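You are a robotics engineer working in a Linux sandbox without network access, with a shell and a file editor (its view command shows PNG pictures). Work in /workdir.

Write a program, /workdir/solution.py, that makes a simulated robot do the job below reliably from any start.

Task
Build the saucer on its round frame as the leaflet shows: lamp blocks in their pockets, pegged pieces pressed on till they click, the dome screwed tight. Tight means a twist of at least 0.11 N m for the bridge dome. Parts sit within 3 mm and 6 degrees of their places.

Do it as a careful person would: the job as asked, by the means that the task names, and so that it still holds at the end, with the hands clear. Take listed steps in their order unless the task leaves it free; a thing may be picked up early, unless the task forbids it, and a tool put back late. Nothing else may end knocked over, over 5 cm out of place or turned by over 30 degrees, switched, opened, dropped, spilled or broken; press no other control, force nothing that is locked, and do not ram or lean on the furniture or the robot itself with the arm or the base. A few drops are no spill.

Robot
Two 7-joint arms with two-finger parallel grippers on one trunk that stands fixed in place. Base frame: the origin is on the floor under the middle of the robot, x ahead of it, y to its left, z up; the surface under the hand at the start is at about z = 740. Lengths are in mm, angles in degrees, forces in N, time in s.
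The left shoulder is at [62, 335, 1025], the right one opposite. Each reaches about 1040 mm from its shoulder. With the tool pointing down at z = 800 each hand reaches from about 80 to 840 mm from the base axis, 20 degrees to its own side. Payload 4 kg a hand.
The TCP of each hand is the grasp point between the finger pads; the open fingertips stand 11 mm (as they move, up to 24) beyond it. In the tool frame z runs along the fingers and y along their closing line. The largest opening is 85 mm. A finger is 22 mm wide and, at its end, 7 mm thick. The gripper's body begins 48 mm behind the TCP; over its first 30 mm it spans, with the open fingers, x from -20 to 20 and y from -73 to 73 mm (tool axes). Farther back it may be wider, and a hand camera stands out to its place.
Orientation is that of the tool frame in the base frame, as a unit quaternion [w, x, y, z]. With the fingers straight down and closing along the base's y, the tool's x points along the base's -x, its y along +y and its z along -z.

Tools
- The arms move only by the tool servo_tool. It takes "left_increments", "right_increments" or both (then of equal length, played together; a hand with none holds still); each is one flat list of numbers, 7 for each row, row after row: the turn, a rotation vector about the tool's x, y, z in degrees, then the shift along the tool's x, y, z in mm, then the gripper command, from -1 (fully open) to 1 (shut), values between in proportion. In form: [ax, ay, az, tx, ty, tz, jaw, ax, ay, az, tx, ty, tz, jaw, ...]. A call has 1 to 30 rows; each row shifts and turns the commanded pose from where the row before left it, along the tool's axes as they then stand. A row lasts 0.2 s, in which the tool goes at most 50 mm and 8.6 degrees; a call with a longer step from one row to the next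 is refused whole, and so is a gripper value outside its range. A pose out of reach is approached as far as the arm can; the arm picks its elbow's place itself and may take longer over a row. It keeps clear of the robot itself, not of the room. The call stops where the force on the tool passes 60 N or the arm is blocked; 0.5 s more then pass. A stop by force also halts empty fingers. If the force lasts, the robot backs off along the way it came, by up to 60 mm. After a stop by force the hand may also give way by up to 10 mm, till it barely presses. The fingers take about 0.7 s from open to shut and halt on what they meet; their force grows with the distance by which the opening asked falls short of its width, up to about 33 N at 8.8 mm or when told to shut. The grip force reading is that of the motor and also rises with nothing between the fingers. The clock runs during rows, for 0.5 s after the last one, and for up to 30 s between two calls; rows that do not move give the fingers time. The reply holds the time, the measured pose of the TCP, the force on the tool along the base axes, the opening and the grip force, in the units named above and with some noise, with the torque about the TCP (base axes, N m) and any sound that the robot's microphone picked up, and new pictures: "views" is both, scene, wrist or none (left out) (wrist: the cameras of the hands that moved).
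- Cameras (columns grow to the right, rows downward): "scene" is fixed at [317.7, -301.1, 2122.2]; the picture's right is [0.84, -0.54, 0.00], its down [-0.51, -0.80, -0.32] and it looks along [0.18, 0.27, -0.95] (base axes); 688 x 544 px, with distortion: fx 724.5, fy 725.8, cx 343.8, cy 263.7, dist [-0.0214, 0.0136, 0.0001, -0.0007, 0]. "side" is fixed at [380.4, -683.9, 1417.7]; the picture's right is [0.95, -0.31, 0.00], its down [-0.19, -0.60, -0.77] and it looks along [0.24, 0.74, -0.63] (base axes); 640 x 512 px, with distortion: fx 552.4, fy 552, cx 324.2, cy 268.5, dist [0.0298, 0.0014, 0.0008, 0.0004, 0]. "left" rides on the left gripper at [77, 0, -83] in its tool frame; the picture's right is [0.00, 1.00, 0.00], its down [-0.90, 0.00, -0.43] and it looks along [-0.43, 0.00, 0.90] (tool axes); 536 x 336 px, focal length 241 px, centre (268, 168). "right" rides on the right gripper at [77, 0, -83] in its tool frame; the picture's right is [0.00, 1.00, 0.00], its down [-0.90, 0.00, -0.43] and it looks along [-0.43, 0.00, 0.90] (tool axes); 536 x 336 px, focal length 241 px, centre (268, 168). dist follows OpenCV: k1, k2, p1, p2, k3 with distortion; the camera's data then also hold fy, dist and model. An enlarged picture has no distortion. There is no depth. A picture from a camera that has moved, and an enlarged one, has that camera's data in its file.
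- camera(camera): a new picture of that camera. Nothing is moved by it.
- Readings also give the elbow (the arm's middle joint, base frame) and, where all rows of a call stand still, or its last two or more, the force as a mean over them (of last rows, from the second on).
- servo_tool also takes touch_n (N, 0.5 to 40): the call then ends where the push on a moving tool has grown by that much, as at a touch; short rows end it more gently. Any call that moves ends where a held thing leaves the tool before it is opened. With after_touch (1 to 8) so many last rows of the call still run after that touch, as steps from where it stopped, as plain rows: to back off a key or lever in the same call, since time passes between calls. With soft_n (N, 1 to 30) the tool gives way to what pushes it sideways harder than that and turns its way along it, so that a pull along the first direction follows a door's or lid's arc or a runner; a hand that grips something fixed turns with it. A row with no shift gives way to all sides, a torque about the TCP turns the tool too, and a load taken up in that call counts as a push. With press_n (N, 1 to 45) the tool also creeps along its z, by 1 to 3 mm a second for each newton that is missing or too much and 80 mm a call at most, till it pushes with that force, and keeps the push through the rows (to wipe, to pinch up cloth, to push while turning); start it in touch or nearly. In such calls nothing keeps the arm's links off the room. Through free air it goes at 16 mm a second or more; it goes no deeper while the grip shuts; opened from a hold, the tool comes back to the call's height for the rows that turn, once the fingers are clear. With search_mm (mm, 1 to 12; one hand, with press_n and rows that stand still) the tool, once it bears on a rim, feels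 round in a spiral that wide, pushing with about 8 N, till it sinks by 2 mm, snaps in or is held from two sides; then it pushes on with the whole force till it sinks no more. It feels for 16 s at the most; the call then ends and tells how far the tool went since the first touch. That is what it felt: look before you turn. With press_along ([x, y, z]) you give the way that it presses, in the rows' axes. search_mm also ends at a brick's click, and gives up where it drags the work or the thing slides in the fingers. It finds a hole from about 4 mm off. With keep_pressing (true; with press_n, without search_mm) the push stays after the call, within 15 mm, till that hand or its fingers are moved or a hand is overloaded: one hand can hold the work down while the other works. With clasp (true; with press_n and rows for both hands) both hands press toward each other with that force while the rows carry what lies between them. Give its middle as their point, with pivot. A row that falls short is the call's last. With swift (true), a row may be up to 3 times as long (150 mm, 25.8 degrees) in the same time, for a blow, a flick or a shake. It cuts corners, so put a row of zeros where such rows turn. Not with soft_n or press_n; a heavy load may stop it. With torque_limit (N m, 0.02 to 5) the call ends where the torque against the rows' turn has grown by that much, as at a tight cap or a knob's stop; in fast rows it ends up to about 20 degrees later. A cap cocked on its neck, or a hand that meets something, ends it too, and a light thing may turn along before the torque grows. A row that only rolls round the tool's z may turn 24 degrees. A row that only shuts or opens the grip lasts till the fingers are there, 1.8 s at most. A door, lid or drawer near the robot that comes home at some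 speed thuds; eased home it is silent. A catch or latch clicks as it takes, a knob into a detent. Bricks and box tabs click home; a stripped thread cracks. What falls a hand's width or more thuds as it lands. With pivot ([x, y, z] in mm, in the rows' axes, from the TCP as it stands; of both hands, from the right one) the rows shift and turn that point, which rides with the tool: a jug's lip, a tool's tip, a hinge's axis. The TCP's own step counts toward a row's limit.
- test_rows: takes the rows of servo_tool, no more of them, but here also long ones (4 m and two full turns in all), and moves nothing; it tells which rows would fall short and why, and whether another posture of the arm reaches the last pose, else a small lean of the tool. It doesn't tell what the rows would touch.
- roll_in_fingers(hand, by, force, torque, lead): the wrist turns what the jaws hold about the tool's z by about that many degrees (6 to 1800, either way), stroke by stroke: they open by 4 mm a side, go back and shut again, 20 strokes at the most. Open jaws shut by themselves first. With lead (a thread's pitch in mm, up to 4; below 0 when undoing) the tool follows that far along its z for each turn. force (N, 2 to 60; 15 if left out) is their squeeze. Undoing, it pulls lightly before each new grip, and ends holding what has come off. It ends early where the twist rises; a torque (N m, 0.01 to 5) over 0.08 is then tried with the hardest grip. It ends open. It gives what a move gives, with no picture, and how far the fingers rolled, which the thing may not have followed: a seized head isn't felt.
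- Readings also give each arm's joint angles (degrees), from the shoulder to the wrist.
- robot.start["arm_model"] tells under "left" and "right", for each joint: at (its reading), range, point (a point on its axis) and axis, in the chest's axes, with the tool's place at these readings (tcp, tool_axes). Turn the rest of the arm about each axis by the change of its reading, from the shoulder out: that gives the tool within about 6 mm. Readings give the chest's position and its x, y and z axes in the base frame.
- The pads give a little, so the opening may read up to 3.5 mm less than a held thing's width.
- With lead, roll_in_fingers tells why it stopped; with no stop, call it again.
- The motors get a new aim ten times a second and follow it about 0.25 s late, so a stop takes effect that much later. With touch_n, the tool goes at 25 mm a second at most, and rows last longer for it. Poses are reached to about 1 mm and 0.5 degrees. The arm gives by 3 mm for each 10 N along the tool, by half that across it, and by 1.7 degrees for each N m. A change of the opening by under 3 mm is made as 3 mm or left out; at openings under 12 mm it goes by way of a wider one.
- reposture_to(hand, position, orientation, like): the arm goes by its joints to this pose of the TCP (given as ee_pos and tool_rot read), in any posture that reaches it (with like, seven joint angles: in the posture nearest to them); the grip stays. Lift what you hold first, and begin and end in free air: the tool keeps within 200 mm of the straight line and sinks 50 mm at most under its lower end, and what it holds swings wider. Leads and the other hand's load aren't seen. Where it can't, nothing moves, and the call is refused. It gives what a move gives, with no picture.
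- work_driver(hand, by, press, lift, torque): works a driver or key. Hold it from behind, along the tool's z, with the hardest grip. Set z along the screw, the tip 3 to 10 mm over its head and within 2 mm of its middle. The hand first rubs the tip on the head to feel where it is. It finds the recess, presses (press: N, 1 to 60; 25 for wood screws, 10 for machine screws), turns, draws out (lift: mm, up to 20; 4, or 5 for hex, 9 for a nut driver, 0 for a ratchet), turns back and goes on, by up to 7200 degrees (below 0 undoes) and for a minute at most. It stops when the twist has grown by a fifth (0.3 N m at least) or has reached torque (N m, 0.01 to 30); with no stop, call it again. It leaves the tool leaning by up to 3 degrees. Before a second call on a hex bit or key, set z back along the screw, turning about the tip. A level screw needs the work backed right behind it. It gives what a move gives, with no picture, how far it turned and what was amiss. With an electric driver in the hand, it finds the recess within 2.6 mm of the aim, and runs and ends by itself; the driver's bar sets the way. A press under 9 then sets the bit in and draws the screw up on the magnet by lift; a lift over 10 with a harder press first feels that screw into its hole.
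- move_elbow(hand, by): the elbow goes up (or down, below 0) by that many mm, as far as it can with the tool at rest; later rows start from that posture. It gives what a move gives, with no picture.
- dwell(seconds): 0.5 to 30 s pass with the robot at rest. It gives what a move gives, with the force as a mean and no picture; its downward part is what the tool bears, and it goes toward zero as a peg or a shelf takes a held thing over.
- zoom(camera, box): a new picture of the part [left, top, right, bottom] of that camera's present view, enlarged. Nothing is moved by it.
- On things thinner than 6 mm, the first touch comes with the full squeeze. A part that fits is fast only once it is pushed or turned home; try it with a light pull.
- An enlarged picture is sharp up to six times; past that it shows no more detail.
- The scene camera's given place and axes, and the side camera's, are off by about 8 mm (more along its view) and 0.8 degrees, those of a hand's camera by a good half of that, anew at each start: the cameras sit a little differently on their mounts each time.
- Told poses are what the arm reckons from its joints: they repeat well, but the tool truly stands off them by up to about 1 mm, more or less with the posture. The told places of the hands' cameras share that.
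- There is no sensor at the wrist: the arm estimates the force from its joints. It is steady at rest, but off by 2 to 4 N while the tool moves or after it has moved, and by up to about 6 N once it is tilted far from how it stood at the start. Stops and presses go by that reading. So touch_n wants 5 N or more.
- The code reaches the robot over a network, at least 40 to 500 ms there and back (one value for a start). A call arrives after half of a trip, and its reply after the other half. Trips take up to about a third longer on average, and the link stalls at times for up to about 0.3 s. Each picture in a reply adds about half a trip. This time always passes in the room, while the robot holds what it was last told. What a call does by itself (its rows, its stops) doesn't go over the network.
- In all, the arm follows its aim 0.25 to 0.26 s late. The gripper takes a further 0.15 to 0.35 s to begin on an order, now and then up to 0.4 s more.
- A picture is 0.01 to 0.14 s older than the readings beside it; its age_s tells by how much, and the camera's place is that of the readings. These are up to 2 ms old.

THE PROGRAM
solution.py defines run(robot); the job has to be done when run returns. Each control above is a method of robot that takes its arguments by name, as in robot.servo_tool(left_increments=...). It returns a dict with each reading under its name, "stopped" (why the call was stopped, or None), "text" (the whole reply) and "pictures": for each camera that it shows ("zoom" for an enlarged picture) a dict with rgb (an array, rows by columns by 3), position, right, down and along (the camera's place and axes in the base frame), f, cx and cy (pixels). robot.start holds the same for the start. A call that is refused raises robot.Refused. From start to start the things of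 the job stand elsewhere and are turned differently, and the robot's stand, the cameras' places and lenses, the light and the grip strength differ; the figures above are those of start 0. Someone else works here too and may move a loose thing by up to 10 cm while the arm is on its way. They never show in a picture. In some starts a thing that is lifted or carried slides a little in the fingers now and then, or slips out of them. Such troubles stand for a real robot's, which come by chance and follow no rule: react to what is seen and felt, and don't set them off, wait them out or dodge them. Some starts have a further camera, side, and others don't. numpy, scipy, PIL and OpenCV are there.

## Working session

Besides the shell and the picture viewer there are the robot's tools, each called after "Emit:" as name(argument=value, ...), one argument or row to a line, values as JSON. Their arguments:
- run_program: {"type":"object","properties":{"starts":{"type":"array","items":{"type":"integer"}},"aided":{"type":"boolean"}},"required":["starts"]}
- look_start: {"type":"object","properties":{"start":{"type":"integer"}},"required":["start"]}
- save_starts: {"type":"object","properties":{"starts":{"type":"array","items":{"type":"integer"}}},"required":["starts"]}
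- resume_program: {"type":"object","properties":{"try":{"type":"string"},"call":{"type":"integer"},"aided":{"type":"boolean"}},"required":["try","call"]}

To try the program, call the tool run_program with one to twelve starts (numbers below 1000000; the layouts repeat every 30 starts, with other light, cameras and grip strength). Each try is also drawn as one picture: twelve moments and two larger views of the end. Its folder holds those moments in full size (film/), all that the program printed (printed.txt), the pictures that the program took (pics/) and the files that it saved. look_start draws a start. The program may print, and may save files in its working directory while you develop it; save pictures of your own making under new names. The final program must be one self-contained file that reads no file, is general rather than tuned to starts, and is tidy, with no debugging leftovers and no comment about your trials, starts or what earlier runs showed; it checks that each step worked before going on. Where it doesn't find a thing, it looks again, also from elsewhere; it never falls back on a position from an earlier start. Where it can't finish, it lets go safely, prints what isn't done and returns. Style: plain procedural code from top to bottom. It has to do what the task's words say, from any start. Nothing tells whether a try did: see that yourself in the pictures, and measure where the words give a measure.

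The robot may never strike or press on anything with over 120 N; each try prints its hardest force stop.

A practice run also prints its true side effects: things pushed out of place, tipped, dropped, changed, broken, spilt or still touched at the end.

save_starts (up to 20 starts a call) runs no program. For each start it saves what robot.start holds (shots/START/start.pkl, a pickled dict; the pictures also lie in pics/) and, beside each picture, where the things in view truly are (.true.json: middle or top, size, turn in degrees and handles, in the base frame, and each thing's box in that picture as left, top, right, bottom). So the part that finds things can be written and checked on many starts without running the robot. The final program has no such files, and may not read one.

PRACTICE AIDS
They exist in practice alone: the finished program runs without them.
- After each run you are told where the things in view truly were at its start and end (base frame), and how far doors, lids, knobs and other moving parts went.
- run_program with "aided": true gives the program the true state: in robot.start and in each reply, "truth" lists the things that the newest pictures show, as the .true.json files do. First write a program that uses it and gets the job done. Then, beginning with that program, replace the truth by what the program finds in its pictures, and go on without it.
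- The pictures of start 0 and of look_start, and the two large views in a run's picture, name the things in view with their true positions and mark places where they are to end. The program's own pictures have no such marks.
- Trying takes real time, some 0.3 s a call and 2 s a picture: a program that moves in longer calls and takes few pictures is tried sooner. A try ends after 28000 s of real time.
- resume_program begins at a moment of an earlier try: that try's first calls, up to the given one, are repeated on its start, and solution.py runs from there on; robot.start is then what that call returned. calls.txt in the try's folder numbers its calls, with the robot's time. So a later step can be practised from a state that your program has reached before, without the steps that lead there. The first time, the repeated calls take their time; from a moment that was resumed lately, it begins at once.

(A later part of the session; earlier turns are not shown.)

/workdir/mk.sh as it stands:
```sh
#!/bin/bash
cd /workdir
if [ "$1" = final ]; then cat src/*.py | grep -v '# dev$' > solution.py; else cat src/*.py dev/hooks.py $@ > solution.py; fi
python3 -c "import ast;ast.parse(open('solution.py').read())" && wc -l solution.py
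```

```bash
cd /workdir && cat src/70_survey.py src/75_plan.py
```

```text
# ---------------------------------------------------------------- the table

def mosaic(views, z):
    """The tints of the whole table on a level grid, each from the picture that looks steepest on it."""
    grid = level_grid((200, -680), (1000, 680), 2.0, z)
    values, nearest = np.full(grid.shape, 9, np.float32), np.full(grid.shape[:2], np.inf)
    for view in views:
        seen, _, shown = level_view(view, grid, 2.0)
        off = np.where(shown, np.linalg.norm(grid - camera_pose(view)[:3, 3], axis=2), np.inf)
        values[off < nearest] = seen[off < nearest]
        nearest = np.minimum(off, nearest)
    return grid, values


def large_patches(mask, cells):
    labels = ndimage.label(mask)[0]
    return mask & (np.bincount(labels.ravel()) > cells)[labels]


def find_mat(views):
    grid, values = mosaic(views, S["table"] + MAT)
    green = large_patches(ndimage.binary_opening(likeness(values, "mat") > 0.4, iterations=2), 1500)
    if not green.any():
        raise Failed("the mat was not found")
    centre, size, angle = cv2.minAreaRect(grid[green][:, :2].astype(np.float32))
    if abs(wrap(angle, 180)) > 45:
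        size, angle = size[::-1], angle + 90
    S["mat"] = {"pose": shift(*centre, S["table"] + MAT) @ yaw(wrap(angle, 180)), "half": np.array(size) / 2 + 1}


def on_mat(points, margin=0.0):
    return (np.abs(apply(inv(S["mat"]["pose"]), points)[..., :2]) < S["mat"]["half"] + margin).all(-1)


def on_frame(points, margin=0.0):
    return np.linalg.norm(points[..., :2] - S["frame"][:2, 3], axis=-1) < 118 + margin


def solid_of(thing):
    return S["solids"][thing["name"]]


def middle(thing):
    return apply(thing["pose"], solid_of(thing)["centre"])


def loose_points(ignored=None):
    return [apply(thing["pose"], solid_of(thing)["points"]) for thing in S["loose"] if thing is not ignored]


def obstacles(ignored=None):
    """Points on all that is known to stand on the table, except for one loose thing."""
    points = loose_points(ignored) + [S["leaflet"]]
    if "frame" in S:
        points += [apply(S["frame"], S["solids"]["frame"]["points"][::2]),
                   apply(S["mat"]["pose"], block([(*S["mat"]["half"], 0)], "mat")["rings"][0])]
    return np.concatenate(points)


def find_leaflet(views):
    """Finds the foot of the leaflet behind the mat.  Keeps points on its face, which leans back."""
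    grid, values = mosaic(views, S["table"])
    beyond = apply(inv(S["mat"]["pose"]), grid)[..., 0] > S["mat"]["half"][0] + 20
    paper = ndimage.binary_closing(beyond & (likeness(values, "cream") > 0.3), iterations=2)
    paper = large_patches(ndimage.binary_opening(paper), 900)
    columns = np.nonzero(paper.any(0))[0]
    if len(columns) < 40:
        return
    foot = grid[paper.argmax(0)[columns], columns]
    lines = [(foot[i], unit(foot[i + len(foot) // 4] - foot[i])) for i in range(0, 3 * len(foot) // 4, 4)]
    near = max((np.abs(np.cross(foot - at, along)[:, 2]) < 4 for at, along in lines), key=np.sum)
    middle = foot[near].mean(0)
    along = np.linalg.svd(foot[near] - middle)[2][0]
    along *= np.sign(along[1])
    back = turn(25 * along)[:3, :3] @ UP
    half = max(np.abs((foot[near] - middle) @ along).max(), 420 - np.ptp(foot[near] @ along) / 2)
    a, b = np.meshgrid(np.arange(-half, half, 8), np.arange(0, 300, 8))
    S["leaflet"] = middle + a.reshape(-1, 1) * along + b.reshape(-1, 1) * back


def park(hand):
    side = 1 if hand == "left" else -1
    travel(hand, placed(yaw(180) @ DOWN, [340, side * 400, S["table"] + 250]), S["table"] + 150, opening=85)
    raise_elbow(hand)
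    S["busy"].discard(hand)


def other_hand(hand):
    return HANDS[hand == "left"]


def use(hand):
    """Takes the other hand out of the way."""
    if other_hand(hand) in S["busy"]:
        park(other_hand(hand))
    S["busy"].add(hand)


def overview(hand, low):
    """Pictures of a hand's half of the table from high above, or from lower down and other places."""
    side, views = 1 if hand == "left" else -1, []
    stations = [(680, side * 230, 400, 25.5), (440, side * 230, 400, 25.5), (400, side * 230, 400, 0)]
    if low:
        x, y, _ = S["mat"]["pose"][:3, 3]
        stations = [(x + ahead, y + side * out, 290, 25.5) for out in (70, 330) for ahead in (-190, -30, 130)]
    use(hand)
    for x, y, height, lean in stations:
        camera = placed(yaw(180) @ turn([0, lean, 0]) @ DOWN @ MOUNT, [x, y, S["table"] + height])
        travel(hand, camera @ inv(MOUNT), rest=3, opening=85)
        views += [picture(hand, box) for box in ([0, 10, 290, 192], [246, 10, 536, 192])]
    park(hand)
    return views


def calibrate(hand):
    """Finds how a hand's camera sits on its mount, from pictures of the frame taken from several sides."""
    solid, rows, misses = S["solids"]["frame"], [], []
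    shoulder = S["arms"][hand]["shoulder"]
    aim = S["frame"][:3, 3] + 35 * unit((shoulder - S["frame"][:3, 3]) * [1, 1, 0])
    for facing, lean, roll, far in ((180, 25.5, 0, 250), (180, -5, 0, 215), (100, 0, 0, 215), (100, 30, 0, 235),
                                    (180, 10, 22, 225), (180, 10, -22, 225), (260, 30, 0, 235), (260, 0, 0, 215)):
        travel(hand, leaned_into_reach(hand, about(aim, [roll, 0, 0]) @ looking(aim, far, facing, lean), aim), rest=3)
        view = picture_of(hand, [aim], 85)
        pose, met, information = fit(solid, S["frame"], [view], (7, 5, 3, 2, 1, 0.5), (10, 10, 10, 1, 1, 2))
        keep("calib", view, pose, met)  # dev
        if met < 0.45:
            continue
        camera = camera_pose(view)
        lever = np.radians(np.cross(camera[:3, :3].T, apply(pose, solid["centre"]) - camera[:3, 3]).T)
        J = np.block([[camera[:3, :3], lever, -np.eye(3), np.zeros((3, 3))],
                      [np.zeros((3, 3)), camera[:3, :3], np.zeros((3, 3)), -np.eye(3)]])
        noise = np.linalg.inv(information) + np.diag([0.2, 0.2, 0.2, 0.05, 0.05, 0.05]) ** 2
        weigh = np.linalg.cholesky(np.linalg.inv(noise)).T
        rows.append(weigh @ J)
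        misses.append(weigh @ np.r_[apply(S["frame"], solid["centre"]) - apply(pose, solid["centre"]),
                                    rotvec(S["frame"] @ inv(pose))])
    if len(rows) < 4:
        raise Failed("the frame could not be measured")
    prior = np.diag(1 / np.array([5, 5, 5, 0.5, 0.5, 0.5, 20, 20, 3, 0.1, 0.1, 5]))
    step = np.linalg.lstsq(np.concatenate(rows + [prior]), np.concatenate(misses + [np.zeros(12)]), rcond=None)[0]
    note(hand, len(rows), step, (np.concatenate(rows) @ step - np.concatenate(misses)).std())  # dev
    S["mount"][hand] = S["mount"][hand] @ shift(step[:3]) @ turn(step[3:6])
    S["frame"] = nudged(solid, S["frame"], step[6:])
    park(hand)


def vacant(ignored=None):
    """A test for points of the work area where no known thing lies."""
    things = cKDTree(np.concatenate(loose_points(ignored) + [np.zeros((1, 3))])[:, :2])
    pockets = [apply(S["frame"] @ seat, S["pieces"]["lamp"][0]["rings"][0]) for name, seat in S["done"] if name == "lamp"]
    fixed = cKDTree(np.concatenate(pockets + [S["leaflet"], np.zeros((1, 3))])[:, :2])

    def test(points):
        behind_front = apply(inv(S["mat"]["pose"]), points)[:, 0] > -S["mat"]["half"][0] - 70
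        return (on_mat(points, 170) & behind_front & (things.query(points[:, :2], distance_upper_bound=5)[0] > 4)
                & (fixed.query(points[:, :2], distance_upper_bound=10)[0] > 9))

    return test


def forget(thing):
    S["loose"] = [other for other in S["loose"] if other is not thing]


def viewpoints(hand, centre, far, facing):
    """Two tool poses, clear of the leaflet, from which a point shows from above and from one side."""
    poses = []
    for lean in (25.5, -3):
        options = [leaned_into_reach(hand, looking(centre, far, facing + turned, lean), centre)
                   for turned in (0, 60, -60, 100, -100, 180)]
        options = [T for T in options if clearance(T, 85, S["leaflet"]) > 19 and comfortable(hand, T)] or options
        sights = [(T @ MOUNT)[:3, 2] for T in poses + options]
        poses.append(max(options, key=lambda T: min(angle_between(sights[0], (T @ MOUNT)[:3, 2]), 22 * len(poses))))
    return poses


def inspect(thing):
    """Looks at a loose thing closely and brings its pose up to date.  Tells whether it is there."""
    name, solid, centre = thing["name"], solid_of(thing), middle(thing)
    spans = {hand: np.linalg.norm(centre - S["arms"][hand]["shoulder"]) - 90 * (hand in S["busy"]) for hand in HANDS}
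    hand = min(HANDS, key=spans.get)
    use(hand)
    lying = name in ("lamp", "beacon") and 45 < tilt(thing["pose"]) < 135
    views = []
    for T in viewpoints(hand, centre, 175 + solid["size"] / 2, 180 + lying * wrap(heading(thing["pose"][:3, 2]), 180)):
        travel(hand, T, S["table"] + 110, rest=3, opening=85)
        views.append(picture_of(hand, [centre], solid["size"] + 22))
    free = vacant(thing)
    found = search(name, views, lambda points: free(points) & (np.hypot(*(points - centre)[:, :2].T) < 28), tries=8)
    score, pose = max(found + [refined(name, thing["pose"], views)], key=lambda entry: entry[0])
    keep("inspect", name, views, [(score, pose)] + found)  # dev
    note("inspect", name, hand, score, [round(float(f[0]), 2) for f in found], apply(pose, solid["centre"]), tilt(pose))  # dev
    if score < 0.62:
        return False
    pose = levelled(solid, fit(solid, pose, views, (1, 0.5), (1, 1, 1, 3, 3, 3))[0])
    if name in ROUND:
        pose = pose @ yaw(heading(-pose[2, :3]) if tilt(pose) > 3 else -heading(pose[:3, 0]))
    thing["pose"] = pose
    return True


def missing(name):
    wanted = [step for step, _ in steps()[len(S["done"]):]].count(name)
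    return wanted - sum(thing["name"] == name for thing in S["loose"])


def find_parts(views):
    """Makes the list of loose things anew.  What the pictures leave in doubt is looked at closely."""
    S["loose"] = []
    for name, fallen in [(name, False) for name in KIT] + [(name, True) for name in KIT]:
        if missing(name):
            free = vacant()
            found = search(name, views, lambda points: free(points) & (on_frame(points) == fallen), 5 + 6 * missing(name))
            keep("found", name, found)  # dev
            doubted = []
            for score, pose in found:
                thing = {"name": name, "pose": pose, "troubles": 0}
                place = middle(thing)
                if not missing(name) or score < 0.4 or len(doubted) > 2:
                    break
                if vacant()(place[None])[0] and all(np.linalg.norm(place - other) > 20 for other in doubted):
                    if (score > 0.7 and name != "lamp" and not fallen) or inspect(thing):
                        S["loose"].append(thing)
                        note("found", name, score, middle(thing), tilt(thing["pose"]))  # dev
                    else:
                        doubted.append(place)


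def find_frame(views):
    found = search("frame", views, lambda points: on_mat(points, -20), tries=3)
    if not found or found[0][0] < 0.35:
        raise Failed("the frame was not found")
    note("frame", found[0][0], found[0][1][:3, 3], heading(found[0][1][:3, 0]))  # dev
    S["frame"] = shift(*found[0][1][:2, 3], S["table"] + MAT) @ yaw(heading(found[0][1][:3, 0]))


def look_over(low=False):
    """Finds the frame and all loose things again."""
    views = overview("left", low) + overview("right", low)
    keep("survey", [dict(v) for v in views])  # dev
    find_frame(views)
    find_parts(views)


def survey():
    """The first look at the table, in which the cameras' mounts are measured too."""
    views = overview("left", False) + overview("right", False)
    keep("survey", [dict(v) for v in views])  # dev
    S["cast"] = {hand: colour_cast([view for view in views if view["hand"] == hand]) for hand in HANDS}
    find_mat(views)
    find_frame(views)
    for hand in HANDS:
        calibrate(hand)
    S["table"] = S["frame"][2, 3] - MAT
    for view in views:
        view.pop("plans", None)
    find_mat(views)
    find_leaflet(views)
    find_parts(views)


# ---------------------------------------------------------------- planning a grip

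def kind(name):
    return name.split()[-1]


def grips_about(axes, width, leans, offsets, depths, cost):
    """Grips in a thing's own frame that close along the y of the given axes.

    The fingers come down their z, tipped by each lean and set off sideways by each offset, and end by
    each depth beyond their origin.  The cost is a function of these three.
    """
    return [{"pose": axes @ turn([0, lean, 0]) @ shift(offset, 0, -depth) @ yaw(flip) @ DOWN @ shift(0, 0, -fingertip(width)),
             "width": width, "cost": cost(lean, offset, depth)}
            for lean in leans for offset in offsets for depth in depths for flip in (0, 180)]


def seating_grips(name):
    """The grips with which a thing can be put in its place."""
    round_about = range(0, 180, 15)
    places = {  # the lowest place for the fingertips, the closing line, the width, the cost
        "lamp": [((x, 0, 6), 90, 9, abs(x)) for x in (0, -6, 6)],
        "board": [((0, 0, 12), 90, 16, 0)],
        "panel": [(polar(94.1, a, 2), a, 45.8, abs(a) / 2) for a in (0, -7, 7, -14, 14)],
        "hull": [(polar(48.4, a, 16.5), a, 45.2, abs(a) / 3) for a in (0, -12, 12, -24, 24)],
        "wedge": [((86, 0, 26), 90, 26, 0)],
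        "tower": [((0, 0, 29.3), a, 54, 0) for a in round_about],
        "dome": [((0, 0, 2.5), a, 33, 0) for a in round_about],
        "beacon": [((0, 0, 3), a, 13.6, 0) for a in round_about]}[kind(name)]
    most = {"dome": 0, "tower": 10, "lamp": 30, "wedge": 25}.get(name, 20)
    grips = []
    for point, closing, width, cost in places:
        for lean in range(-most, most + 1, 5):
            raised = (3 if name in ROUND else 9) * abs(np.sin(np.radians(lean)))
            grips += grips_about(shift(point + raised * UP) @ yaw(closing - 90), width, [lean], [0], [0],
                                 lambda *_: cost + abs(lean))
    return grips


def holding_grips(name):
    """Further grips, which do for turning a thing over or bringing it nearer."""
    flat, ends = turn([90, 0, 0]), yaw(90)
    places = {  # the middle of what is gripped and its closing line as y, the width, the depths
        "lamp": [(shift(0, 0, 6) @ axes, width, (3, 1.5, 0, -1.2)) for axes, width in ((np.eye(4), 9), (ends, 24), (flat, 12.4))],
        "beacon": [(shift(0, 0, 6.2) @ yaw(a), 13.6, (3.5, 2, 0.5, -1)) for a in (0, 30, 60, 90, 120, 150)],
        "dome": [(shift(0, 0, 5) @ yaw(a), 33, (3, 1, -1)) for a in range(0, 180, 30)],
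        "tower": [(shift(0, 0, 18) @ yaw(a), 54, (4, -4)) for a in range(0, 180, 30)],
        "board": [(shift(0, 0, 9) @ yaw(a), 46, (5, 2)) for a in range(0, 180, 30)],
        "panel": [(yaw(a) @ shift(94.1, 0, 5) @ ends, 45.8, (2, 0, -2)) for a in (0, -10, 10, -18, 18)],
        "hull": [(yaw(a) @ shift(48.4, 0, 13) @ ends, 45.2, (4, -2)) for a in (0, -20, 20, -40, 40)],
        "wedge": [(shift(50, 0, 14), 25, (6, 2, -2)), (shift(52, 0, 13.8) @ flat, 27.5, (6, 3, 0))]}[kind(name)]
    offsets = (0, -3, 3, -6, 6) if name in ("lamp", "beacon") else (0,)
    return [grip for axes, width, depths in places for grip in grips_about(
        axes, width, range(0, 360, 10), offsets, depths,
        lambda lean, offset, depth: 12 + abs(wrap(lean, 90)) / 2 + abs(offset) + 3 * (depths[0] - depth))]


def clearance(T, opening, points):
    """The least distance of the hand from some points, up to 20."""
    local = apply(inv(T), points)
    local = local[(np.abs(local[:, :2]) < [125, 100]).all(1) & (local[:, 2] < 45)]
    least = 20.0
    for low, high in gripper_boxes(opening):
        outside = np.maximum(np.maximum(low - local, local - high), 0)
        least = min(least, np.sqrt((outside ** 2).sum(1).min(initial=400)))
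    return least


def headroom(T, opening):
    """The height of the hand over the mat or the table, with some to spare for all but the fingertips."""
    boxes = gripper_boxes(opening)
    corners = np.stack([boxes[:, corner, [0, 1, 2]] for corner in np.ndindex(2, 2, 2)], 1).reshape(-1, 3)
    corners = corners @ np.swapaxes(T[..., :3, :3], -1, -2) + T[..., None, :3, 3]
    return (corners[..., 2] - support(corners) - 5 * (np.arange(corners.shape[-2]) >= 16)).min(-1)


def reaches(hand, T):
    return within_reach(hand, T, 6) & within_reach(hand, shift(0, 0, 50) @ T) & (T[..., 2, 2] < -0.4)


def comfortable(hand, T):
    q = posture(hand, T)
    return q is not None and joint_room(hand, q) > 6


def effort(hand, T):
    """A cost for a tool pose.  It is low near the shoulder, upright and with the camera turned away from the robot."""
    far = np.linalg.norm(T[..., :3, 3] - S["arms"][hand]["shoulder"], axis=-1)
    return far / 100 + (T[..., 0, 0] < 0) + np.degrees(np.arccos(np.clip(-T[..., 2, 2], -1, 1))) / 5


def opening_for(thing, grip, points):
    """The opening with which the fingers can come down around a thing, or None."""
    T, width = thing["pose"] @ grip["pose"], grip["width"]
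    for spare in (16, 9, 6):
        opening = min(width + spare, 85)
        if min(headroom(T, opening), headroom(T, width)) > 1.2:
            if clearance(grip["pose"], opening, solid_of(thing)["points"]) > 1.5:
                if min(clearance(T, opening, points), clearance(T, width, points)) > spare / 6:
                    return opening
    return None


def pick_options(thing, grips, goals=None):
    """The grips and hands that reach a thing and one of its goals, the cheapest first."""
    options = []
    for grip in grips:
        pick = thing["pose"] @ grip["pose"]
        for hand in HANDS if pick[2, 2] < -0.4 else ():
            if reaches(hand, pick):
                puts = [0] if goals is None else put_costs(hand, grip, goals)
                options.append((grip["cost"] + effort(hand, pick) + np.min(puts), {**grip, "hand": hand}))
    return [way for cost, way in sorted(options, key=lambda option: option[0]) if cost < np.inf]


def can_pick(thing, way, points):
    way["opening"] = opening_for(thing, way, points)
    return way["opening"] is not None and comfortable(way["hand"], thing["pose"] @ way["pose"])


def put_costs(hand, grip, goals):
    poses, costs = goals
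    puts = poses @ grip["pose"]
    able = reaches(hand, puts)
    able[able] = headroom(puts[able], grip["width"]) > 1.2
    return np.where(able, costs + effort(hand, puts), np.inf)


def can_put(way, goals, points, margin):
    """Gives a way the cheapest of the goals at which the hand has room to open.  Tells whether there is one."""
    costs = put_costs(way["hand"], way, goals)
    for number in np.argsort(costs)[:min(np.isfinite(costs).sum(), 16)]:
        put = goals[0][number] @ way["pose"]
        if clearance(put, way["width"] + 6, points) > margin and comfortable(way["hand"], put):
            way["goal"] = goals[0][number]
            return True
    return False


def best_way(thing, grips, goals, margin):
    """The cheapest way to take a thing to one of some goals, or None."""
    points = obstacles(thing)
    for way in pick_options(thing, grips, goals):
        if can_pick(thing, way, points) and can_put(way, goals, points, margin):
            return way
    return None


def seat_goals(name, seat):
    """The poses that count as a thing's place, with their costs."""
    spins = range(0, 360, 30) if name in ROUND else (0, 180) if name == "lamp" else (0,)
    return np.array([S["frame"] @ seat @ yaw(spin) for spin in spins]), np.zeros(len(spins))


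def free_spots(thing):
    """A few roomy places on the mat that both hands reach well, each with a cost."""
    size, half = solid_of(thing)["size"], S["mat"]["half"]
    grid = apply(S["mat"]["pose"], level_grid(size + 12 - half, half - size - 12, 10, 0.0).reshape(-1, 3))
    taken = np.concatenate(loose_points(thing) + [apply(S["frame"], S["solids"]["frame"]["points"])])
    room = cKDTree(taken[:, :2]).query(grid[:, :2])[0] - size
    far = np.max([np.hypot(*(grid - S["arms"][hand]["shoulder"])[:, :2].T) for hand in HANDS], 0)
    costs = np.maximum(35 - room, 0) + np.maximum(far - 620, 0) / 5 + np.linalg.norm(grid - middle(thing), axis=1) / 50
    costs += 10 * ~on_mat(grid, -size - 30) + np.where(room < 8, np.inf, 0)
    spots = []
    while len(spots) < 4 and np.isfinite(costs).any():
        spots.append((grid[np.argmin(costs)], costs.min()))
        costs[np.linalg.norm(grid - spots[-1][0], axis=1) < 50] = np.inf
    return spots


def rests(name):
    """The ways to set a thing down, with their costs: first upright, then those that are a step towards it.

    A small thing may be let go at a lean from which it settles by itself.
    """
    if name not in ("lamp", "beacon"):
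        return [[(np.eye(4), 0)]]
    axes = np.eye(3)[:2] if name == "lamp" else np.eye(3)[1:2]
    upright = [(turn(axis * lean), abs(lean) / 2) for axis in axes for lean in (0, -10, 10, -20, 20, -25, 25)]
    sideways = [(turn(axes[0] * side * (90 + lean)), lean / 2) for side in (1, -1) for lean in (0, 10, 20, 30)]
    return [upright, sideways, [(turn([180, 0, 0]), 0)]]


def spot_goals(thing, lies):
    """Poses at which a thing may be set down on the mat, with their costs."""
    solid, poses, costs = solid_of(thing), [], []
    for spot, spot_cost in free_spots(thing):
        for lie, cost in lies:
            pose = lie @ shift(-solid["centre"])
            pose = shift(0, 0, -apply(pose, solid["points"])[:, 2].min()) @ pose
            poses += [shift(spot) @ yaw(spin) @ pose for spin in range(0, 360, 30)]
            costs += [spot_cost + cost] * 12
    return np.reshape(poses, (-1, 4, 4)), np.array(costs)


def meeting_pose(thing, give, take):
    """A pose in the air at which one hand can pass a thing to the other, or None."""
    side = 1 if take["hand"] == "left" else -1
    place = apply(take["goal"], solid_of(thing)["centre"]) * [1, 1, 0] + (S["table"] + 170) * UP
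    options = []
    for lean, swing, spin in itertools.product((20, 35, 50, 65, 80), (0, 25, 50), range(0, 360, 20)):
        pose = yaw(side * swing) @ turn([-side * lean, 0, 0]) @ yaw(spin) @ DOWN @ inv(take["pose"])
        pose = placed(pose @ shift(solid_of(thing)["centre"]), place) @ shift(-solid_of(thing)["centre"])
        giver = pose @ give["pose"]
        if giver[2, 2] < 0.05 and side * giver[1, 2] > 0.3 and giver[0, 2] > -0.1:
            options.append((effort(give["hand"], giver) + effort(take["hand"], pose @ take["pose"]), pose))
    points = obstacles(thing)
    for _, pose in sorted(options, key=lambda option: option[0])[:30]:
        poses = [(way["hand"], pose @ way["pose"] @ shift(0, 0, back)) for way in (give, take) for back in (0, -70)]
        if all(headroom(T, 85) > 20 and clearance(T, 85, points) > 19 and comfortable(hand, T) for hand, T in poses):
            return pose
    return None


def passing_ways(thing):
    """Two ways: one hand lifts a thing that lies the wrong way up, the other takes it over and sets it upright."""
    points, goals = obstacles(thing), spot_goals(thing, rests(thing["name"])[0])
    gives = (way for way in pick_options(thing, holding_grips(thing["name"])) if can_pick(thing, way, points))
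    for give in itertools.islice(gives, 25):
        giver = apply(give["pose"], np.concatenate([hand_points(give["width"]), hand_points(give["width"] + 12)]))
        for grip in sorted(seating_grips(thing["name"]), key=lambda grip: grip["cost"])[:12]:
            take = {**grip, "hand": other_hand(give["hand"]), "opening": grip["width"] + 14}
            if clearance(take["pose"], take["opening"], giver) > 5 and can_put(take, goals, points, 3):
                give["goal"] = meeting_pose(thing, give, take)
                if give["goal"] is not None:
                    return [give, take]
    return None


def detour(thing):
    """The ways that bring a thing which can't go straight to its place into a better lie."""
    name = thing["name"]
    for lies in rests(name):
        way = best_way(thing, seating_grips(name) + holding_grips(name), spot_goals(thing, lies), 3)
        if way:
            return [way]
    ways = passing_ways(thing)
    if not ways:
        raise Failed("no way to grip it was found")
    return ways
```

```bash
cd /workdir && cat src/80_handle.py src/85_build.py
```

```text
# ---------------------------------------------------------------- taking and carrying

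def from_picture(view, goal):
    """The pose to aim at so that the tool gets to a goal worked out from the latest picture."""
    return S["aim"][view["hand"]] @ inv(view["tool"]) @ goal


def squeeze(hand, opening):
    S["opening"][hand] = opening
    send(hand, still(3))


def back_off(hand, opening, far=45):
    squeeze(hand, opening)
    move(hand, [S["aim"][hand] @ shift(0, 0, -far)], step=15, rest=2)


def grasp(thing, way):
    """Closes the fingers on a thing, after a last look from just before it."""
    hand, solid = way["hand"], solid_of(thing)
    travel(hand, thing["pose"] @ way["pose"] @ shift(0, 0, -45), S["table"] + 100, rest=3, opening=way["opening"])
    view = picture_of(hand, apply(thing["pose"], solid["points"]), 10)
    aloft = thing is S["held"]
    pose, met, _ = fit(solid, thing["pose"], [view], (5, 3, 2, 1, 0.5) if aloft else (3, 2, 1, 0.5),
                       (3, 3, 3, 2, 2, 2) if aloft else (2, 2, 0.7, 0.5, 0.5, 3))
    keep("pregrasp", thing["name"], view, pose)  # dev
    note("pregrasp", hand, way["cost"], way["opening"], 180 - tilt(tool(hand)), met, apply(pose, solid["centre"]) - middle(thing))  # dev
    if met < 0.45:
        raise Failed("it is no longer where it was")
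    thing["pose"] = pose
    goal = from_picture(view, pose @ way["pose"])
    move(hand, [goal @ shift(0, 0, -32)])
    move(hand, [goal], step=10, rest=2, touch_n=7)
    note("down", S["reply"]["stopped"], tool(hand)[:3, 3] - goal[:3, 3], force(hand))  # dev
    if S["reply"]["stopped"] and distance(tool(hand), goal)[0] > 2:
        back_off(hand, way["opening"])
        raise Failed("the fingers met something")
    squeeze(hand, 0)
    note("gap", gap(hand), way["width"], force(hand))  # dev
    if abs(gap(hand) - way["width"]) > 3.5:
        back_off(hand, way["opening"])
        raise Failed("the fingers missed it")
    forget(thing)
    thing.update(hand=hand, held=inv(way["pose"]), width=gap(hand))
    S["held"] = thing


def check_grip(thing):
    if gap(thing["hand"]) < thing["width"] - 4:
        S["held"] = None
        S["loose"].append(thing)
        raise Failed("it slipped out of the fingers")


def see_held(thing, points=(), margin=8):
    """Measures how a thing sits in the fingers.  Gives the picture, which also takes in some other points."""
    hand, solid = thing["hand"], solid_of(thing)
    check_grip(thing)
    points = np.concatenate([apply(tool(hand) @ thing["held"], solid["points"]), np.reshape(points, (-1, 3))])
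    view = picture_of(hand, points, margin)
    T = view["tool"]
    pose, met, _ = fit(solid, T @ thing["held"], [view], (2, 1, 0.5), (1.5, 1, 1, 1.5, 2, 1.5), axes=T)
    if met < 0.55:
        for slide, pitch in itertools.product((0, 4), (0, -10, 10)):
            start = T @ shift(0, 0, slide) @ about([0, 0, 15], [0, pitch, 0]) @ thing["held"]
            other, better, _ = fit(solid, start, [view], (5, 3, 2, 1, 0.5), (4, 1, 4, 3, 10, 4), axes=T)
            if better > met + 0.08:
                pose, met = other, better
    keep("lifted", thing["name"], view, inv(T) @ pose)  # dev
    note("held", gap(hand), met, apply(inv(T) @ pose, solid["centre"]) - apply(thing["held"], solid["centre"]), rotvec(inv(T) @ pose @ inv(thing["held"])))  # dev
    if met < 0.4:
        raise Failed("it can't be made out in the fingers")
    thing["held"] = inv(T) @ pose
    return view


def take(thing, way):
    use(way["hand"])
    grasp(thing, way)
    move(way["hand"], [shift(0, 0, 30) @ S["aim"][way["hand"]]], step=15, rest=2)
    see_held(thing)


def carry(thing, goal):
    """Takes a held thing to a pose, passing over what lies between."""
    hand, load = thing["hand"], apply(thing["held"], solid_of(thing)["points"][::3])
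    T = goal @ inv(thing["held"])
    hang = max(-apply(placed(A, 0), load)[:, 2].min() for A in (S["aim"][hand], T))
    travel(hand, T, S["table"] + MAT + 30 + hang, load, step=30, rest=3)
    check_grip(thing)


def unload(hand):
    """Takes back the push that the arm has stored up."""
    for _ in range(4):
        if force(hand)[2] < 5:
            break
        send(hand, [np.r_[0, 0, 0, tool(hand)[2, :3] * max(0.15 * force(hand)[2], 0.8)]] * 2 + still(1))
    S["aim"][hand] = tool(hand)


def release(thing):
    """Opens the fingers a little and draws them back.  The thing counts as loose where it then lies."""
    hand = thing["hand"]
    thing["pose"] = tool(hand) @ thing["held"]
    S["held"] = None
    S["loose"].append(thing)
    back_off(hand, gap(hand) + 7)


def lower(thing, goal):
    """Lowers a held thing till it touches, and lets it go."""
    hand = thing["hand"]
    T = goal @ inv(thing["held"])
    T = shift(0, 0, max(1 - headroom(T, gap(hand)), -0.5)) @ T
    move(hand, [S["aim"][hand] @ inv(tool(hand)) @ T], step=3, rest=2, touch_n=6)
    note("lowered", S["reply"]["stopped"], tool(hand)[:3, 3] - T[:3, 3], force(hand), 180 - tilt(T), tilt(goal))  # dev
    release(thing)


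def pass_over(thing, give, take):
    """Holds a thing out to the other hand, which takes it."""
    carry(thing, give["goal"])
    thing["pose"] = see_held(thing)["tool"] @ thing["held"]
    S["busy"].add(take["hand"])
    travel(take["hand"], thing["pose"] @ take["pose"] @ shift(0, 0, -90), S["table"] + 200, opening=take["opening"])
    try:
        grasp(thing, take)
    except Failed:
        back_off(take["hand"], take["opening"])
        park(take["hand"])
        raise
    back_off(give["hand"], give["width"] + 12, far=80)
    park(give["hand"])
    see_held(thing)


def rearrange(thing):
    """Sets a thing down anew, so that it can be gripped for its place."""
    ways = detour(thing)
    note("detour", [(w["hand"], w["width"], round(w["cost"], 1), w["goal"][:3, 3].round().tolist(), round(tilt(w["goal"]))) for w in ways])  # dev
    thing["back"] = thing["pose"]
    take(thing, ways[0])
    if len(ways) > 1:
        pass_over(thing, *ways)
    thing["back"] = ways[-1]["goal"]
    carry(thing, shift(0, 0, 15) @ thing["back"])
    see_held(thing)
    lower(thing, thing["back"])


def let_go():
    """After a trouble: what is still in the hand is put back."""
    thing = S["held"]
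    if thing:
        try:
            check_grip(thing)
            carry(thing, shift(0, 0, 15) @ thing["back"])
        except Failed as trouble:
            print(f"{thing['name']}: {trouble}")
        if S["held"]:
            lower(thing, thing["back"])


# ---------------------------------------------------------------- putting things in their places

# how high over its place a thing is lined up
RISE = {"lamp": 8, "board": 49, "panel": 10, "hull": 18, "wedge": 32, "tower": 49, "dome": 12, "beacon": 12}
PEGGED = ("board", "panel", "hull", "wedge", "beacon")


def nearest_seat(name, seat, pose):
    """A thing's place, turned to suit its pose as far as its shape leaves that free."""
    spin = heading((inv(S["frame"] @ seat) @ pose)[:3, 0])
    return S["frame"] @ seat @ yaw(spin if name in ROUND else 180 * (abs(spin) > 90 and name == "lamp"))


def off_seat(name, seat, pose):
    """How far a thing's middle lies beside its place and above it, and by how much it is turned."""
    target, centre = nearest_seat(name, seat, pose), S["solids"][name]["centre"]
    miss = apply(pose, centre) - apply(target, centre)
    return np.hypot(*miss[:2]), miss[2], distance(pose, target)[1]


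def see_frame(view, thing, pose):
    """Brings the frame's pose up to date from a picture in which a thing hides a part of it."""
    frame, met, _ = fit(S["solids"]["frame"], S["frame"], [view], (3, 2, 1, 0.5), (2, 2, 0.7, 0.1, 0.1, 0.5),
                        [(solid_of(thing), pose)])
    keep("align", thing["name"], view, pose, frame)  # dev
    note("frame", met, frame[:3, 3] - S["frame"][:3, 3], heading(frame[:3, 0]))  # dev
    if met < 0.5:
        S["doubt"] = True
        raise Failed("the frame is no longer where it was")
    S["frame"] = shift(frame[:3, 3]) @ yaw(heading(frame[:3, 0]))


def align(thing, seat):
    """Lines a held thing up over its place, seeing both in one picture.  Gives the pose to aim at for the place."""
    name, hand, solid = thing["name"], thing["hand"], solid_of(thing)
    rise = RISE[kind(name)]
    for _ in range(4):
        view = see_held(thing, apply(S["frame"] @ seat, solid["points"]), 35 if solid["size"] < 30 else 15)
        pose = view["tool"] @ thing["held"]
        see_frame(view, thing, pose)
        T = nearest_seat(name, seat, pose) @ inv(thing["held"])
        if clearance(T, gap(hand), obstacles()) < 0.2 or not within_reach(hand, T):
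            raise Failed("it has slid too far in the fingers")
        beside, above, turned = off_seat(name, seat, pose)
        note("align", beside, above, turned)  # dev
        goal = from_picture(view, T)
        if beside < 1 and abs(above - rise) < 2 and turned < 1.5:
            break
        move(hand, [shift(0, 0, rise) @ goal], step=8, rest=3)
    return goal


def press(hand, newtons):
    """Pushes down, feeling round for the hole."""
    send(hand, still(5), press_n=newtons, search_mm=3, press_along=(-tool(hand)[2, :3]).tolist())
    note("press", [l for l in S["reply"]["text"].splitlines() if "went" in l or "heard" in l], force(hand), gap(hand), S["reply"]["time"])  # dev
    unload(hand)


def insert(thing, seat):
    """Lowers a held thing into its place.  A pegged one is pressed till it clicks."""
    name, hand = thing["name"], thing["hand"]
    for _ in range(3):
        goal = align(thing, seat)
        low = shift(tool(hand)[:3, 3] - S["aim"][hand][:3, 3]) @ goal
        S["heard"].clear()
        move(hand, [shift(0, 0, -1.5) @ goal], step=2, rest=2, touch_n=6)
        note("touch", S["reply"]["stopped"] is not None, tool(hand)[:3, 3] - low[:3, 3], force(hand), S["heard"], S["reply"]["time"])  # dev
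        check_grip(thing)
        if name == "dome":
            return screw(thing, low)
        pegged = kind(name) in PEGGED
        if not clicked() if pegged else tool(hand)[2, 3] > low[2, 3] + 2.5:
            press(hand, 28 if pegged else 10)
        note("end", tool(hand)[:3, 3] - low[:3, 3])  # dev
        if distance(tool(hand), low)[0] < (5 if pegged else 2.5) and (clicked() or not pegged):
            return
        move(hand, [shift(0, 0, RISE[kind(name)]) @ goal], step=5, rest=3)
    raise Failed("it would not go home")


def clicked():
    return any("snap" in sound or "click" in sound for sound in S["heard"])


def screw(thing, low):
    hand = thing["hand"]
    for _ in range(3):
        r = call("roll_in_fingers", hand=hand, by=1800, force=20, torque=0.15, lead=1.0)
        note("roll", [l for l in r["text"].splitlines() if not l.startswith(("left", "right", "chest"))], tool(hand)[:3, 3] - low[:3, 3], gap(hand), r[hand + "_wrist_torque"])  # dev
    S["aim"][hand] = tool(hand)


def check_seat(thing, seat):
    """Looks whether a thing that has been let go sits in its place."""
    name, hand, solid = thing["name"], thing["hand"], solid_of(thing)
    squeeze(hand, 85)
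    target = nearest_seat(name, seat, thing["pose"])
    view = picture_of(hand, apply(target, solid["points"]), 35 if solid["size"] < 30 else 20)
    pose, met, _ = fit(solid, target, [view], (3, 2, 1, 0.5), (3, 3, 3, 5, 5, 5), [(S["solids"]["frame"], S["frame"])])
    see_frame(view, thing, pose)
    beside, above, turned = off_seat(name, seat, pose)
    note("placed", met, beside, above, turned)  # dev
    if met < 0.5 or beside > 2 or abs(above) > 2.2 or turned > 4:
        raise Failed("it does not sit right")


def locate(name):
    """The loose thing of a name that is best to begin with, freshly looked at."""
    for again in range(3):
        if again or S["doubt"]:
            look_over(low=again > 1)
            S["doubt"] = False
        things = [thing for thing in S["loose"] if thing["name"] == name]
        if things:
            thing = min(things, key=lambda thing: 100 * thing["troubles"] + tilt(thing["pose"]) + 200 * ~on_frame(middle(thing)))
            if inspect(thing):
                return thing
    raise Failed("it was not found")


def install(name, seat):
    """One step of the leaflet.  Tells whether it was done."""
    for _ in range(10):
        thing = None
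        try:
            thing = locate(name)
            way = best_way(thing, seating_grips(name), seat_goals(name, seat), 0.7)
            if not way:
                rearrange(thing)
                continue
            thing["back"] = thing["pose"]
            take(thing, way)
            carry(thing, shift(0, 0, RISE[kind(name)] + 12) @ way["goal"])
            insert(thing, seat)
            release(thing)
            check_seat(thing, seat)
        except Failed as trouble:
            print(f"{name}: {trouble}")
            let_go()
            if thing:
                thing["troubles"] += 1
                S["doubt"] |= thing["troubles"] > 1
            continue
        forget(thing)
        S["done"].append((name, seat))
        S["pieces"]["frame"] += moved(seat, *S["pieces"][name])
        S["solids"]["frame"] = build(S["pieces"]["frame"])
        return True
    return False


def begin(robot):
    S.clear()
    S.update(robot=robot, reply=dict(robot.start), table=740.0, leaflet=np.zeros((0, 3)), loose=[], done=[], heard=[],
             held=None, doubt=False, busy=set(HANDS), opening=dict.fromkeys(HANDS, 85), mount=dict.fromkeys(HANDS, MOUNT))
    S["aim"] = {hand: tool(hand) for hand in HANDS}
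    read_arms(robot.start)
    make_solids()


def run(robot):
    begin(robot)
    try:
        survey()
    except Failed as trouble:
        print(trouble)
    else:
        for name, seat in steps():
            checkpoint(name)  # dev
            if not install(name, seat):
                break
    for hand in HANDS:
        park(hand)
    left = [name for name, _ in steps()[len(S["done"]):]]
    print("Not done: " + ", ".join(left) if left else "The saucer is built.")
```

```bash
cd /workdir && ./mk.sh && cat dev/lib.py && ls dev
```

```text
1948 solution.py
import pickle,sys,glob,time,json,os
os.chdir('/workdir')
exec(compile(''.join(open(f).read() for f in sorted(glob.glob('src/*.py'))),'solution_dev','exec'))
np.set_printoptions(precision=2,suppress=True,linewidth=160)
S['mount']={h:MOUNT for h in HANDS}
S['table']=740.0
def old_view(f,hand='right',gap=85):
    p=pickle.load(open(f,'rb'))
    p=p[0] if isinstance(p,(tuple,list)) else p
    told=shift(p['position']); told[:3,:3]=Rotation.from_matrix(np.stack([p['right'],p['down'],p['along']],1)).as_matrix()
    return dict(hand=hand,tool=told@inv(MOUNT),gap=gap,f=p['f'],rgb=p['rgb'],centre=np.array([p['cx'],p['cy']])-.5)
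def draw(view,things,scale=1,others=(),crop=None):
    im=cv2.resize(view['rgb'][:,:,::-1],None,fx=scale,fy=scale,interpolation=cv2.INTER_CUBIC).copy()
    al=[]
    for solid,pose in things:
        e=visible_edges(solid,pose,view,others,most=5000)
        for (u,v),c in zip(project(view,apply(pose,e[0])),e[2]):
            al.append((u*scale,v*scale))
            cv2.circle(im,(int(((u+.5)*scale-.5)*16),int(((v+.5)*scale-.5)*16)),12,(255,0,255) if c>.6 else (255,255,0),-1,cv2.LINE_AA,4)
    if crop and al:
        c=((np.min(al,0)+np.max(al,0))/2).astype(int); im=cv2.getRectSubPix(im,crop,(float(c[0]),float(c[1])))
    return im
def tile(ims,cols,out='v/a.png'):
    H=max(i.shape[0] for i in ims); W=max(i.shape[1] for i in ims); rows=(len(ims)+cols-1)//cols
    m=np.zeros((rows*H,cols*W,3),np.uint8)
    for k,i in enumerate(ims): m[k//cols*H:k//cols*H+i.shape[0],k%cols*W:k%cols*W+i.shape[1]]=i
    cv2.imwrite(out,m)
def show(T): return '%s yaw %.1f tilt %.1f'%(np.round(T[:3,3],2),heading(T[:3,0]),angle_between(T[:3,2],UP))
SURV=(18,20,22,23,26,4,5,21,28,29,15,11)
def truth(s): return json.load(open(f'shots/{s%30}/pics/000_scene.true.json'))['things']
def tname(n):
    w=n.split()
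    return w[0]+' panel' if 'panel' in n else w[0]+' hull' if 'hull' in n else 'lamp' if 'lamp' in n else 'tower' if 'tower' in n else n
def tpose(t):
    n=tname(t['name']); a=90+PANELS[n.split()[0]] if 'panel' in n else 90+HULLS[n.split()[0]] if 'hull' in n else 0
    p=apply(yaw(a),S['solids'][n]['points']); c=(p.min(0)+p.max(0))/2
    return shift(t['centre'])@yaw(t['yaw'])@shift(-c)@yaw(a)
def best_views(V,p,k=3,margin=30):
    out=[]
    for v in V:
        uv=project(v,p)
        if (uv>margin).all() and (uv<np.array([536,336])-margin).all(): out.append((np.hypot(*(camera_pose(v)[:2,3]-p[:2])),v))
    return [v for d,v in sorted(out,key=lambda x:x[0])[:k]]
exec(open('dev/hooks.py').read())
def keep(*a): pass
S.update(done=[],loose=[],leaflet=np.zeros((0,3)),busy=set())
def records(run):
    out=[]
    with open(f'runs/{run}/debug.pkl','rb') as f:
        while True:
            try: out.append(pickle.load(f))
            except EOFError: return out
def arms(s):
    read_arms(pickle.load(open(f'shots/{s%30}/start.pkl','rb')))
ba.py
ba7.pkl
base.py
cols.pkl
f1.py
f2.py
f3.py
f4.py
f5.py
fitlib.py
frame7.pkl
geo.py
hooks.py
kin.py
lib.py
m1.py
main_a.py
main_b.py
main_c.py
main_survey.py
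ortho.py
pf.py
sh.py
src_old
t1.py
t10.py
t11.py
t2.py
t3.py
t4.py
t5.py
t6.py
t7.py
t8.py
t9.py
tile.py
```

View /workdir/start0/pics/000_scene.png

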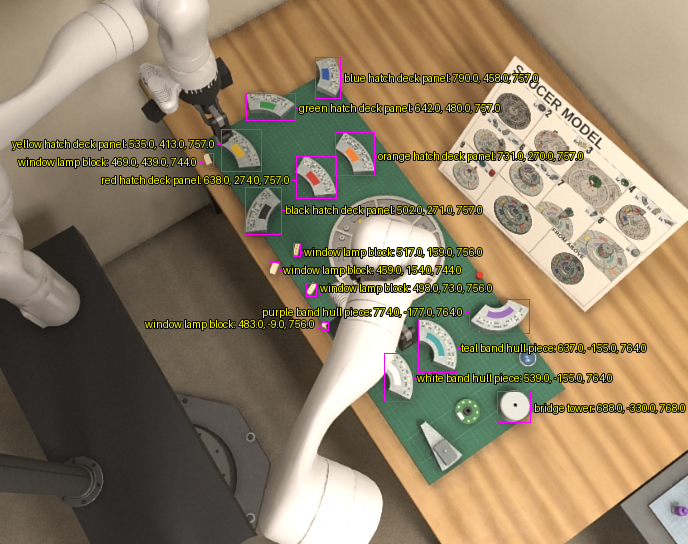

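Emit:
run_program(
  starts=[4],
)

```text
start 4: the program ran to its end; ended at 1588 s after 787 calls; force stops 0; side effects: none; picture: runs/015_start4/film.png
truly, at the start (base frame, mm): window lamp block middle [455.0, 89.0, 756.0], turned -89.0 degrees; window lamp block middle [419.0, -57.0, 744.0], turned 104.0 degrees; window lamp block middle [456.0, 31.0, 756.0], turned 0.0 degrees; window lamp block middle [457.0, -101.0, 756.0], turned -89.0 degrees; window lamp block middle [508.0, -221.0, 756.0], turned 47.0 degrees; window lamp block middle [488.0, -161.0, 756.0], turned 55.0 degrees; bridge tower middle [657.0, -400.0, 768.0], turned -127.0 degrees; red hatch deck panel middle [588.0, 224.0, 757.0], turned -126.0 degrees; yellow hatch deck panel middle [485.0, 363.0, 757.0], turned 178.0 degrees; blue hatch deck panel middle [684.0, 357.0, 757.0], turned 115.0 degrees; green hatch deck panel middle [586.0, 368.0, 757.0], turned 64.0 degrees; orange hatch deck panel middle [734.0, 188.0, 757.0], turned -94.0 degrees; black hatch deck panel middle [490.0, 220.0, 757.0], turned -53.0 degrees; purple band hull piece middle [710.0, -215.0, 764.0], turned -101.0 degrees; white band hull piece middle [416.0, -207.0, 761.0], turned -82.0 degrees; teal band hull piece middle [587.0, -205.0, 764.0], turned -22.0 degrees
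truly, at the end (base frame, mm): window lamp block middle [587.0, 140.0, 759.0], turned -73.0 degrees; window lamp block middle [403.0, 103.0, 759.0], turned 96.0 degrees; window lamp block middle [452.0, 29.0, 759.0], turned -29.0 degrees; window lamp block middle [540.0, 28.0, 759.0], turned 27.0 degrees; window lamp block middle [524.0, 202.0, 759.0], turned -17.0 degrees; window lamp block middle [437.0, 184.0, 759.0], turned 38.0 degrees; bridge tower middle [498.0, 112.0, 776.0], turned -150.0 degrees; red hatch deck panel middle [586.0, 142.0, 765.0], turned -113.0 degrees; yellow hatch deck panel middle [521.0, 198.0, 765.0], turned -113.0 degrees; blue hatch deck panel middle [443.0, 187.0, 765.0], turned -113.0 degrees; green hatch deck panel middle [406.0, 98.0, 765.0], turned -113.0 degrees; orange hatch deck panel middle [453.0, 35.0, 765.0], turned -113.0 degrees; black hatch deck panel middle [539.0, 28.0, 765.0], turned -113.0 degrees; purple band hull piece middle [526.0, 142.0, 772.0], turned -113.0 degrees; white band hull piece middle [457.0, 129.0, 772.0], turned -113.0 degrees; teal band hull piece middle [496.0, 71.0, 772.0], turned -113.0 degrees
]
    down None [-0.2, 0.07, 0.87] [1.1, 1.2, 1.6]
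    gap 31.3 33 [1.1, 1.0, 2.1]
    held 30.7 0.81 [-0.33, -0.12, 0.14] [-0.13, 0.39, -0.0]
    held 30.7 0.83 [-0.03, 0.0, 0.12] [0.16, 0.26, -0.0]
    frame 0.29 [-0.17, -0.47, -0.11] 49.57
dome: the frame is no longer where it was
    lowered None [0.61, -0.11, 1.87] [-0.1, 3.4, -12.8] 3.04 2.95
    frame 0.72 [490.09, 110.27, 750.15] 42.46
    found beacon 0.89 [912.78, -266.54, 744.73] 0.76
    inspect dome left 0.82 [0.82, 0.82, 0.82, 0.82] [489.18, 110.56, 800.14] 2.41
    found dome 0.75 [489.19, 110.58, 800.15] 2.53
    inspect dome left 0.82 [0.82, 0.81, 0.81, 0.81] [489.35, 110.53, 800.69] 2.8
    pregrasp left 0 42 2.75 0.82 [0.07, -0.58, -0.18]
    down None [-0.57, -0.75, 1.32] [-0.2, 0.0, 2.2]
    gap 31.3 33 [0.9, 1.9, 3.8]
    held 30.7 0.83 [-0.59, 0.15, 0.12] [0.05, 0.42, -0.0]
    held 30.7 0.82 [0.21, 0.05, 0.21] [-0.06, 0.03, 0.0]
    frame 0.33 [-0.26, 1.22, 0.16] 42.53
dome: the frame is no longer where it was
    lowered None [0.46, -0.95, 2.54] [2.2, 0.9, -12.2] 2.8 2.73
    frame 0.74 [492.44, 110.9, 750.51] 20.38
    found beacon 0.88 [913.22, -266.49, 744.51] 1.64
    inspect dome left 0.81 [0.81, 0.8, 0.8, 0.8] [491.46, 111.08, 800.65] 2.75
    found dome 0.74 [491.45, 111.07, 800.65] 2.82
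    inspect dome left 0.81 [0.81, 0.81, 0.81, 0.81] [491.49, 111.18, 800.57] 2.46
    pregrasp left 0 42 2.6 0.81 [0.11, -0.63, -0.2]
    down None [-0.26, -0.08, 0.21] [0.0, 0.9, 1.3]
    gap 31.3 33 [-0.5, 0.8, 1.3]
    held 30.7 0.83 [-0.37, 0.13, 0.08] [0.17, 0.23, -0.0]
    held 30.7 0.86 [0.16, 0.08, 0.13] [-0.17, -0.01, -0.0]
    frame 0.32 [-1.21, 0.41, 0.02] 20.53
dome: the frame is no longer where it was
    lowered None [1.84, -0.38, 1.94] [2.7, 1.0, -11.7] 2.58 2.54
    frame 0.69 [495.41, 112.22, 750.31] -3.76
    found beacon 0.87 [912.51, -266.62, 745.25] 2.41
    inspect dome left 0.81 [0.81, 0.81, 0.81, 0.81] [494.47, 112.54, 800.92] 3.0
    found dome 0.73 [494.43, 112.55, 800.87] 2.89
    inspect dome left 0.8 [0.8, 0.8, 0.8, 0.79] [494.46, 112.66, 801.09] 3.18
    pregrasp left 0 42 3.4 0.81 [0.44, 0.37, -0.09]
    down None [0.45, -0.12, 1.52] [-0.4, 0.6, 0.1]
    gap 31.3 33 [-0.3, 0.6, 0.4]
    held 30.7 0.79 [0.1, -0.14, 0.25] [-0.1, 0.32, -0.0]
    held 30.7 0.89 [0.07, -0.09, 0.21] [0.17, 0.1, 0.0]
    frame 0.32 [-0.46, -0.49, 0.2] -3.78
dome: the frame is no longer where it was
    lowered None [1.91, -0.4, 2.4] [1.9, -0.9, -10.9] 3.13 3.16
Not done: dome, beacon
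```

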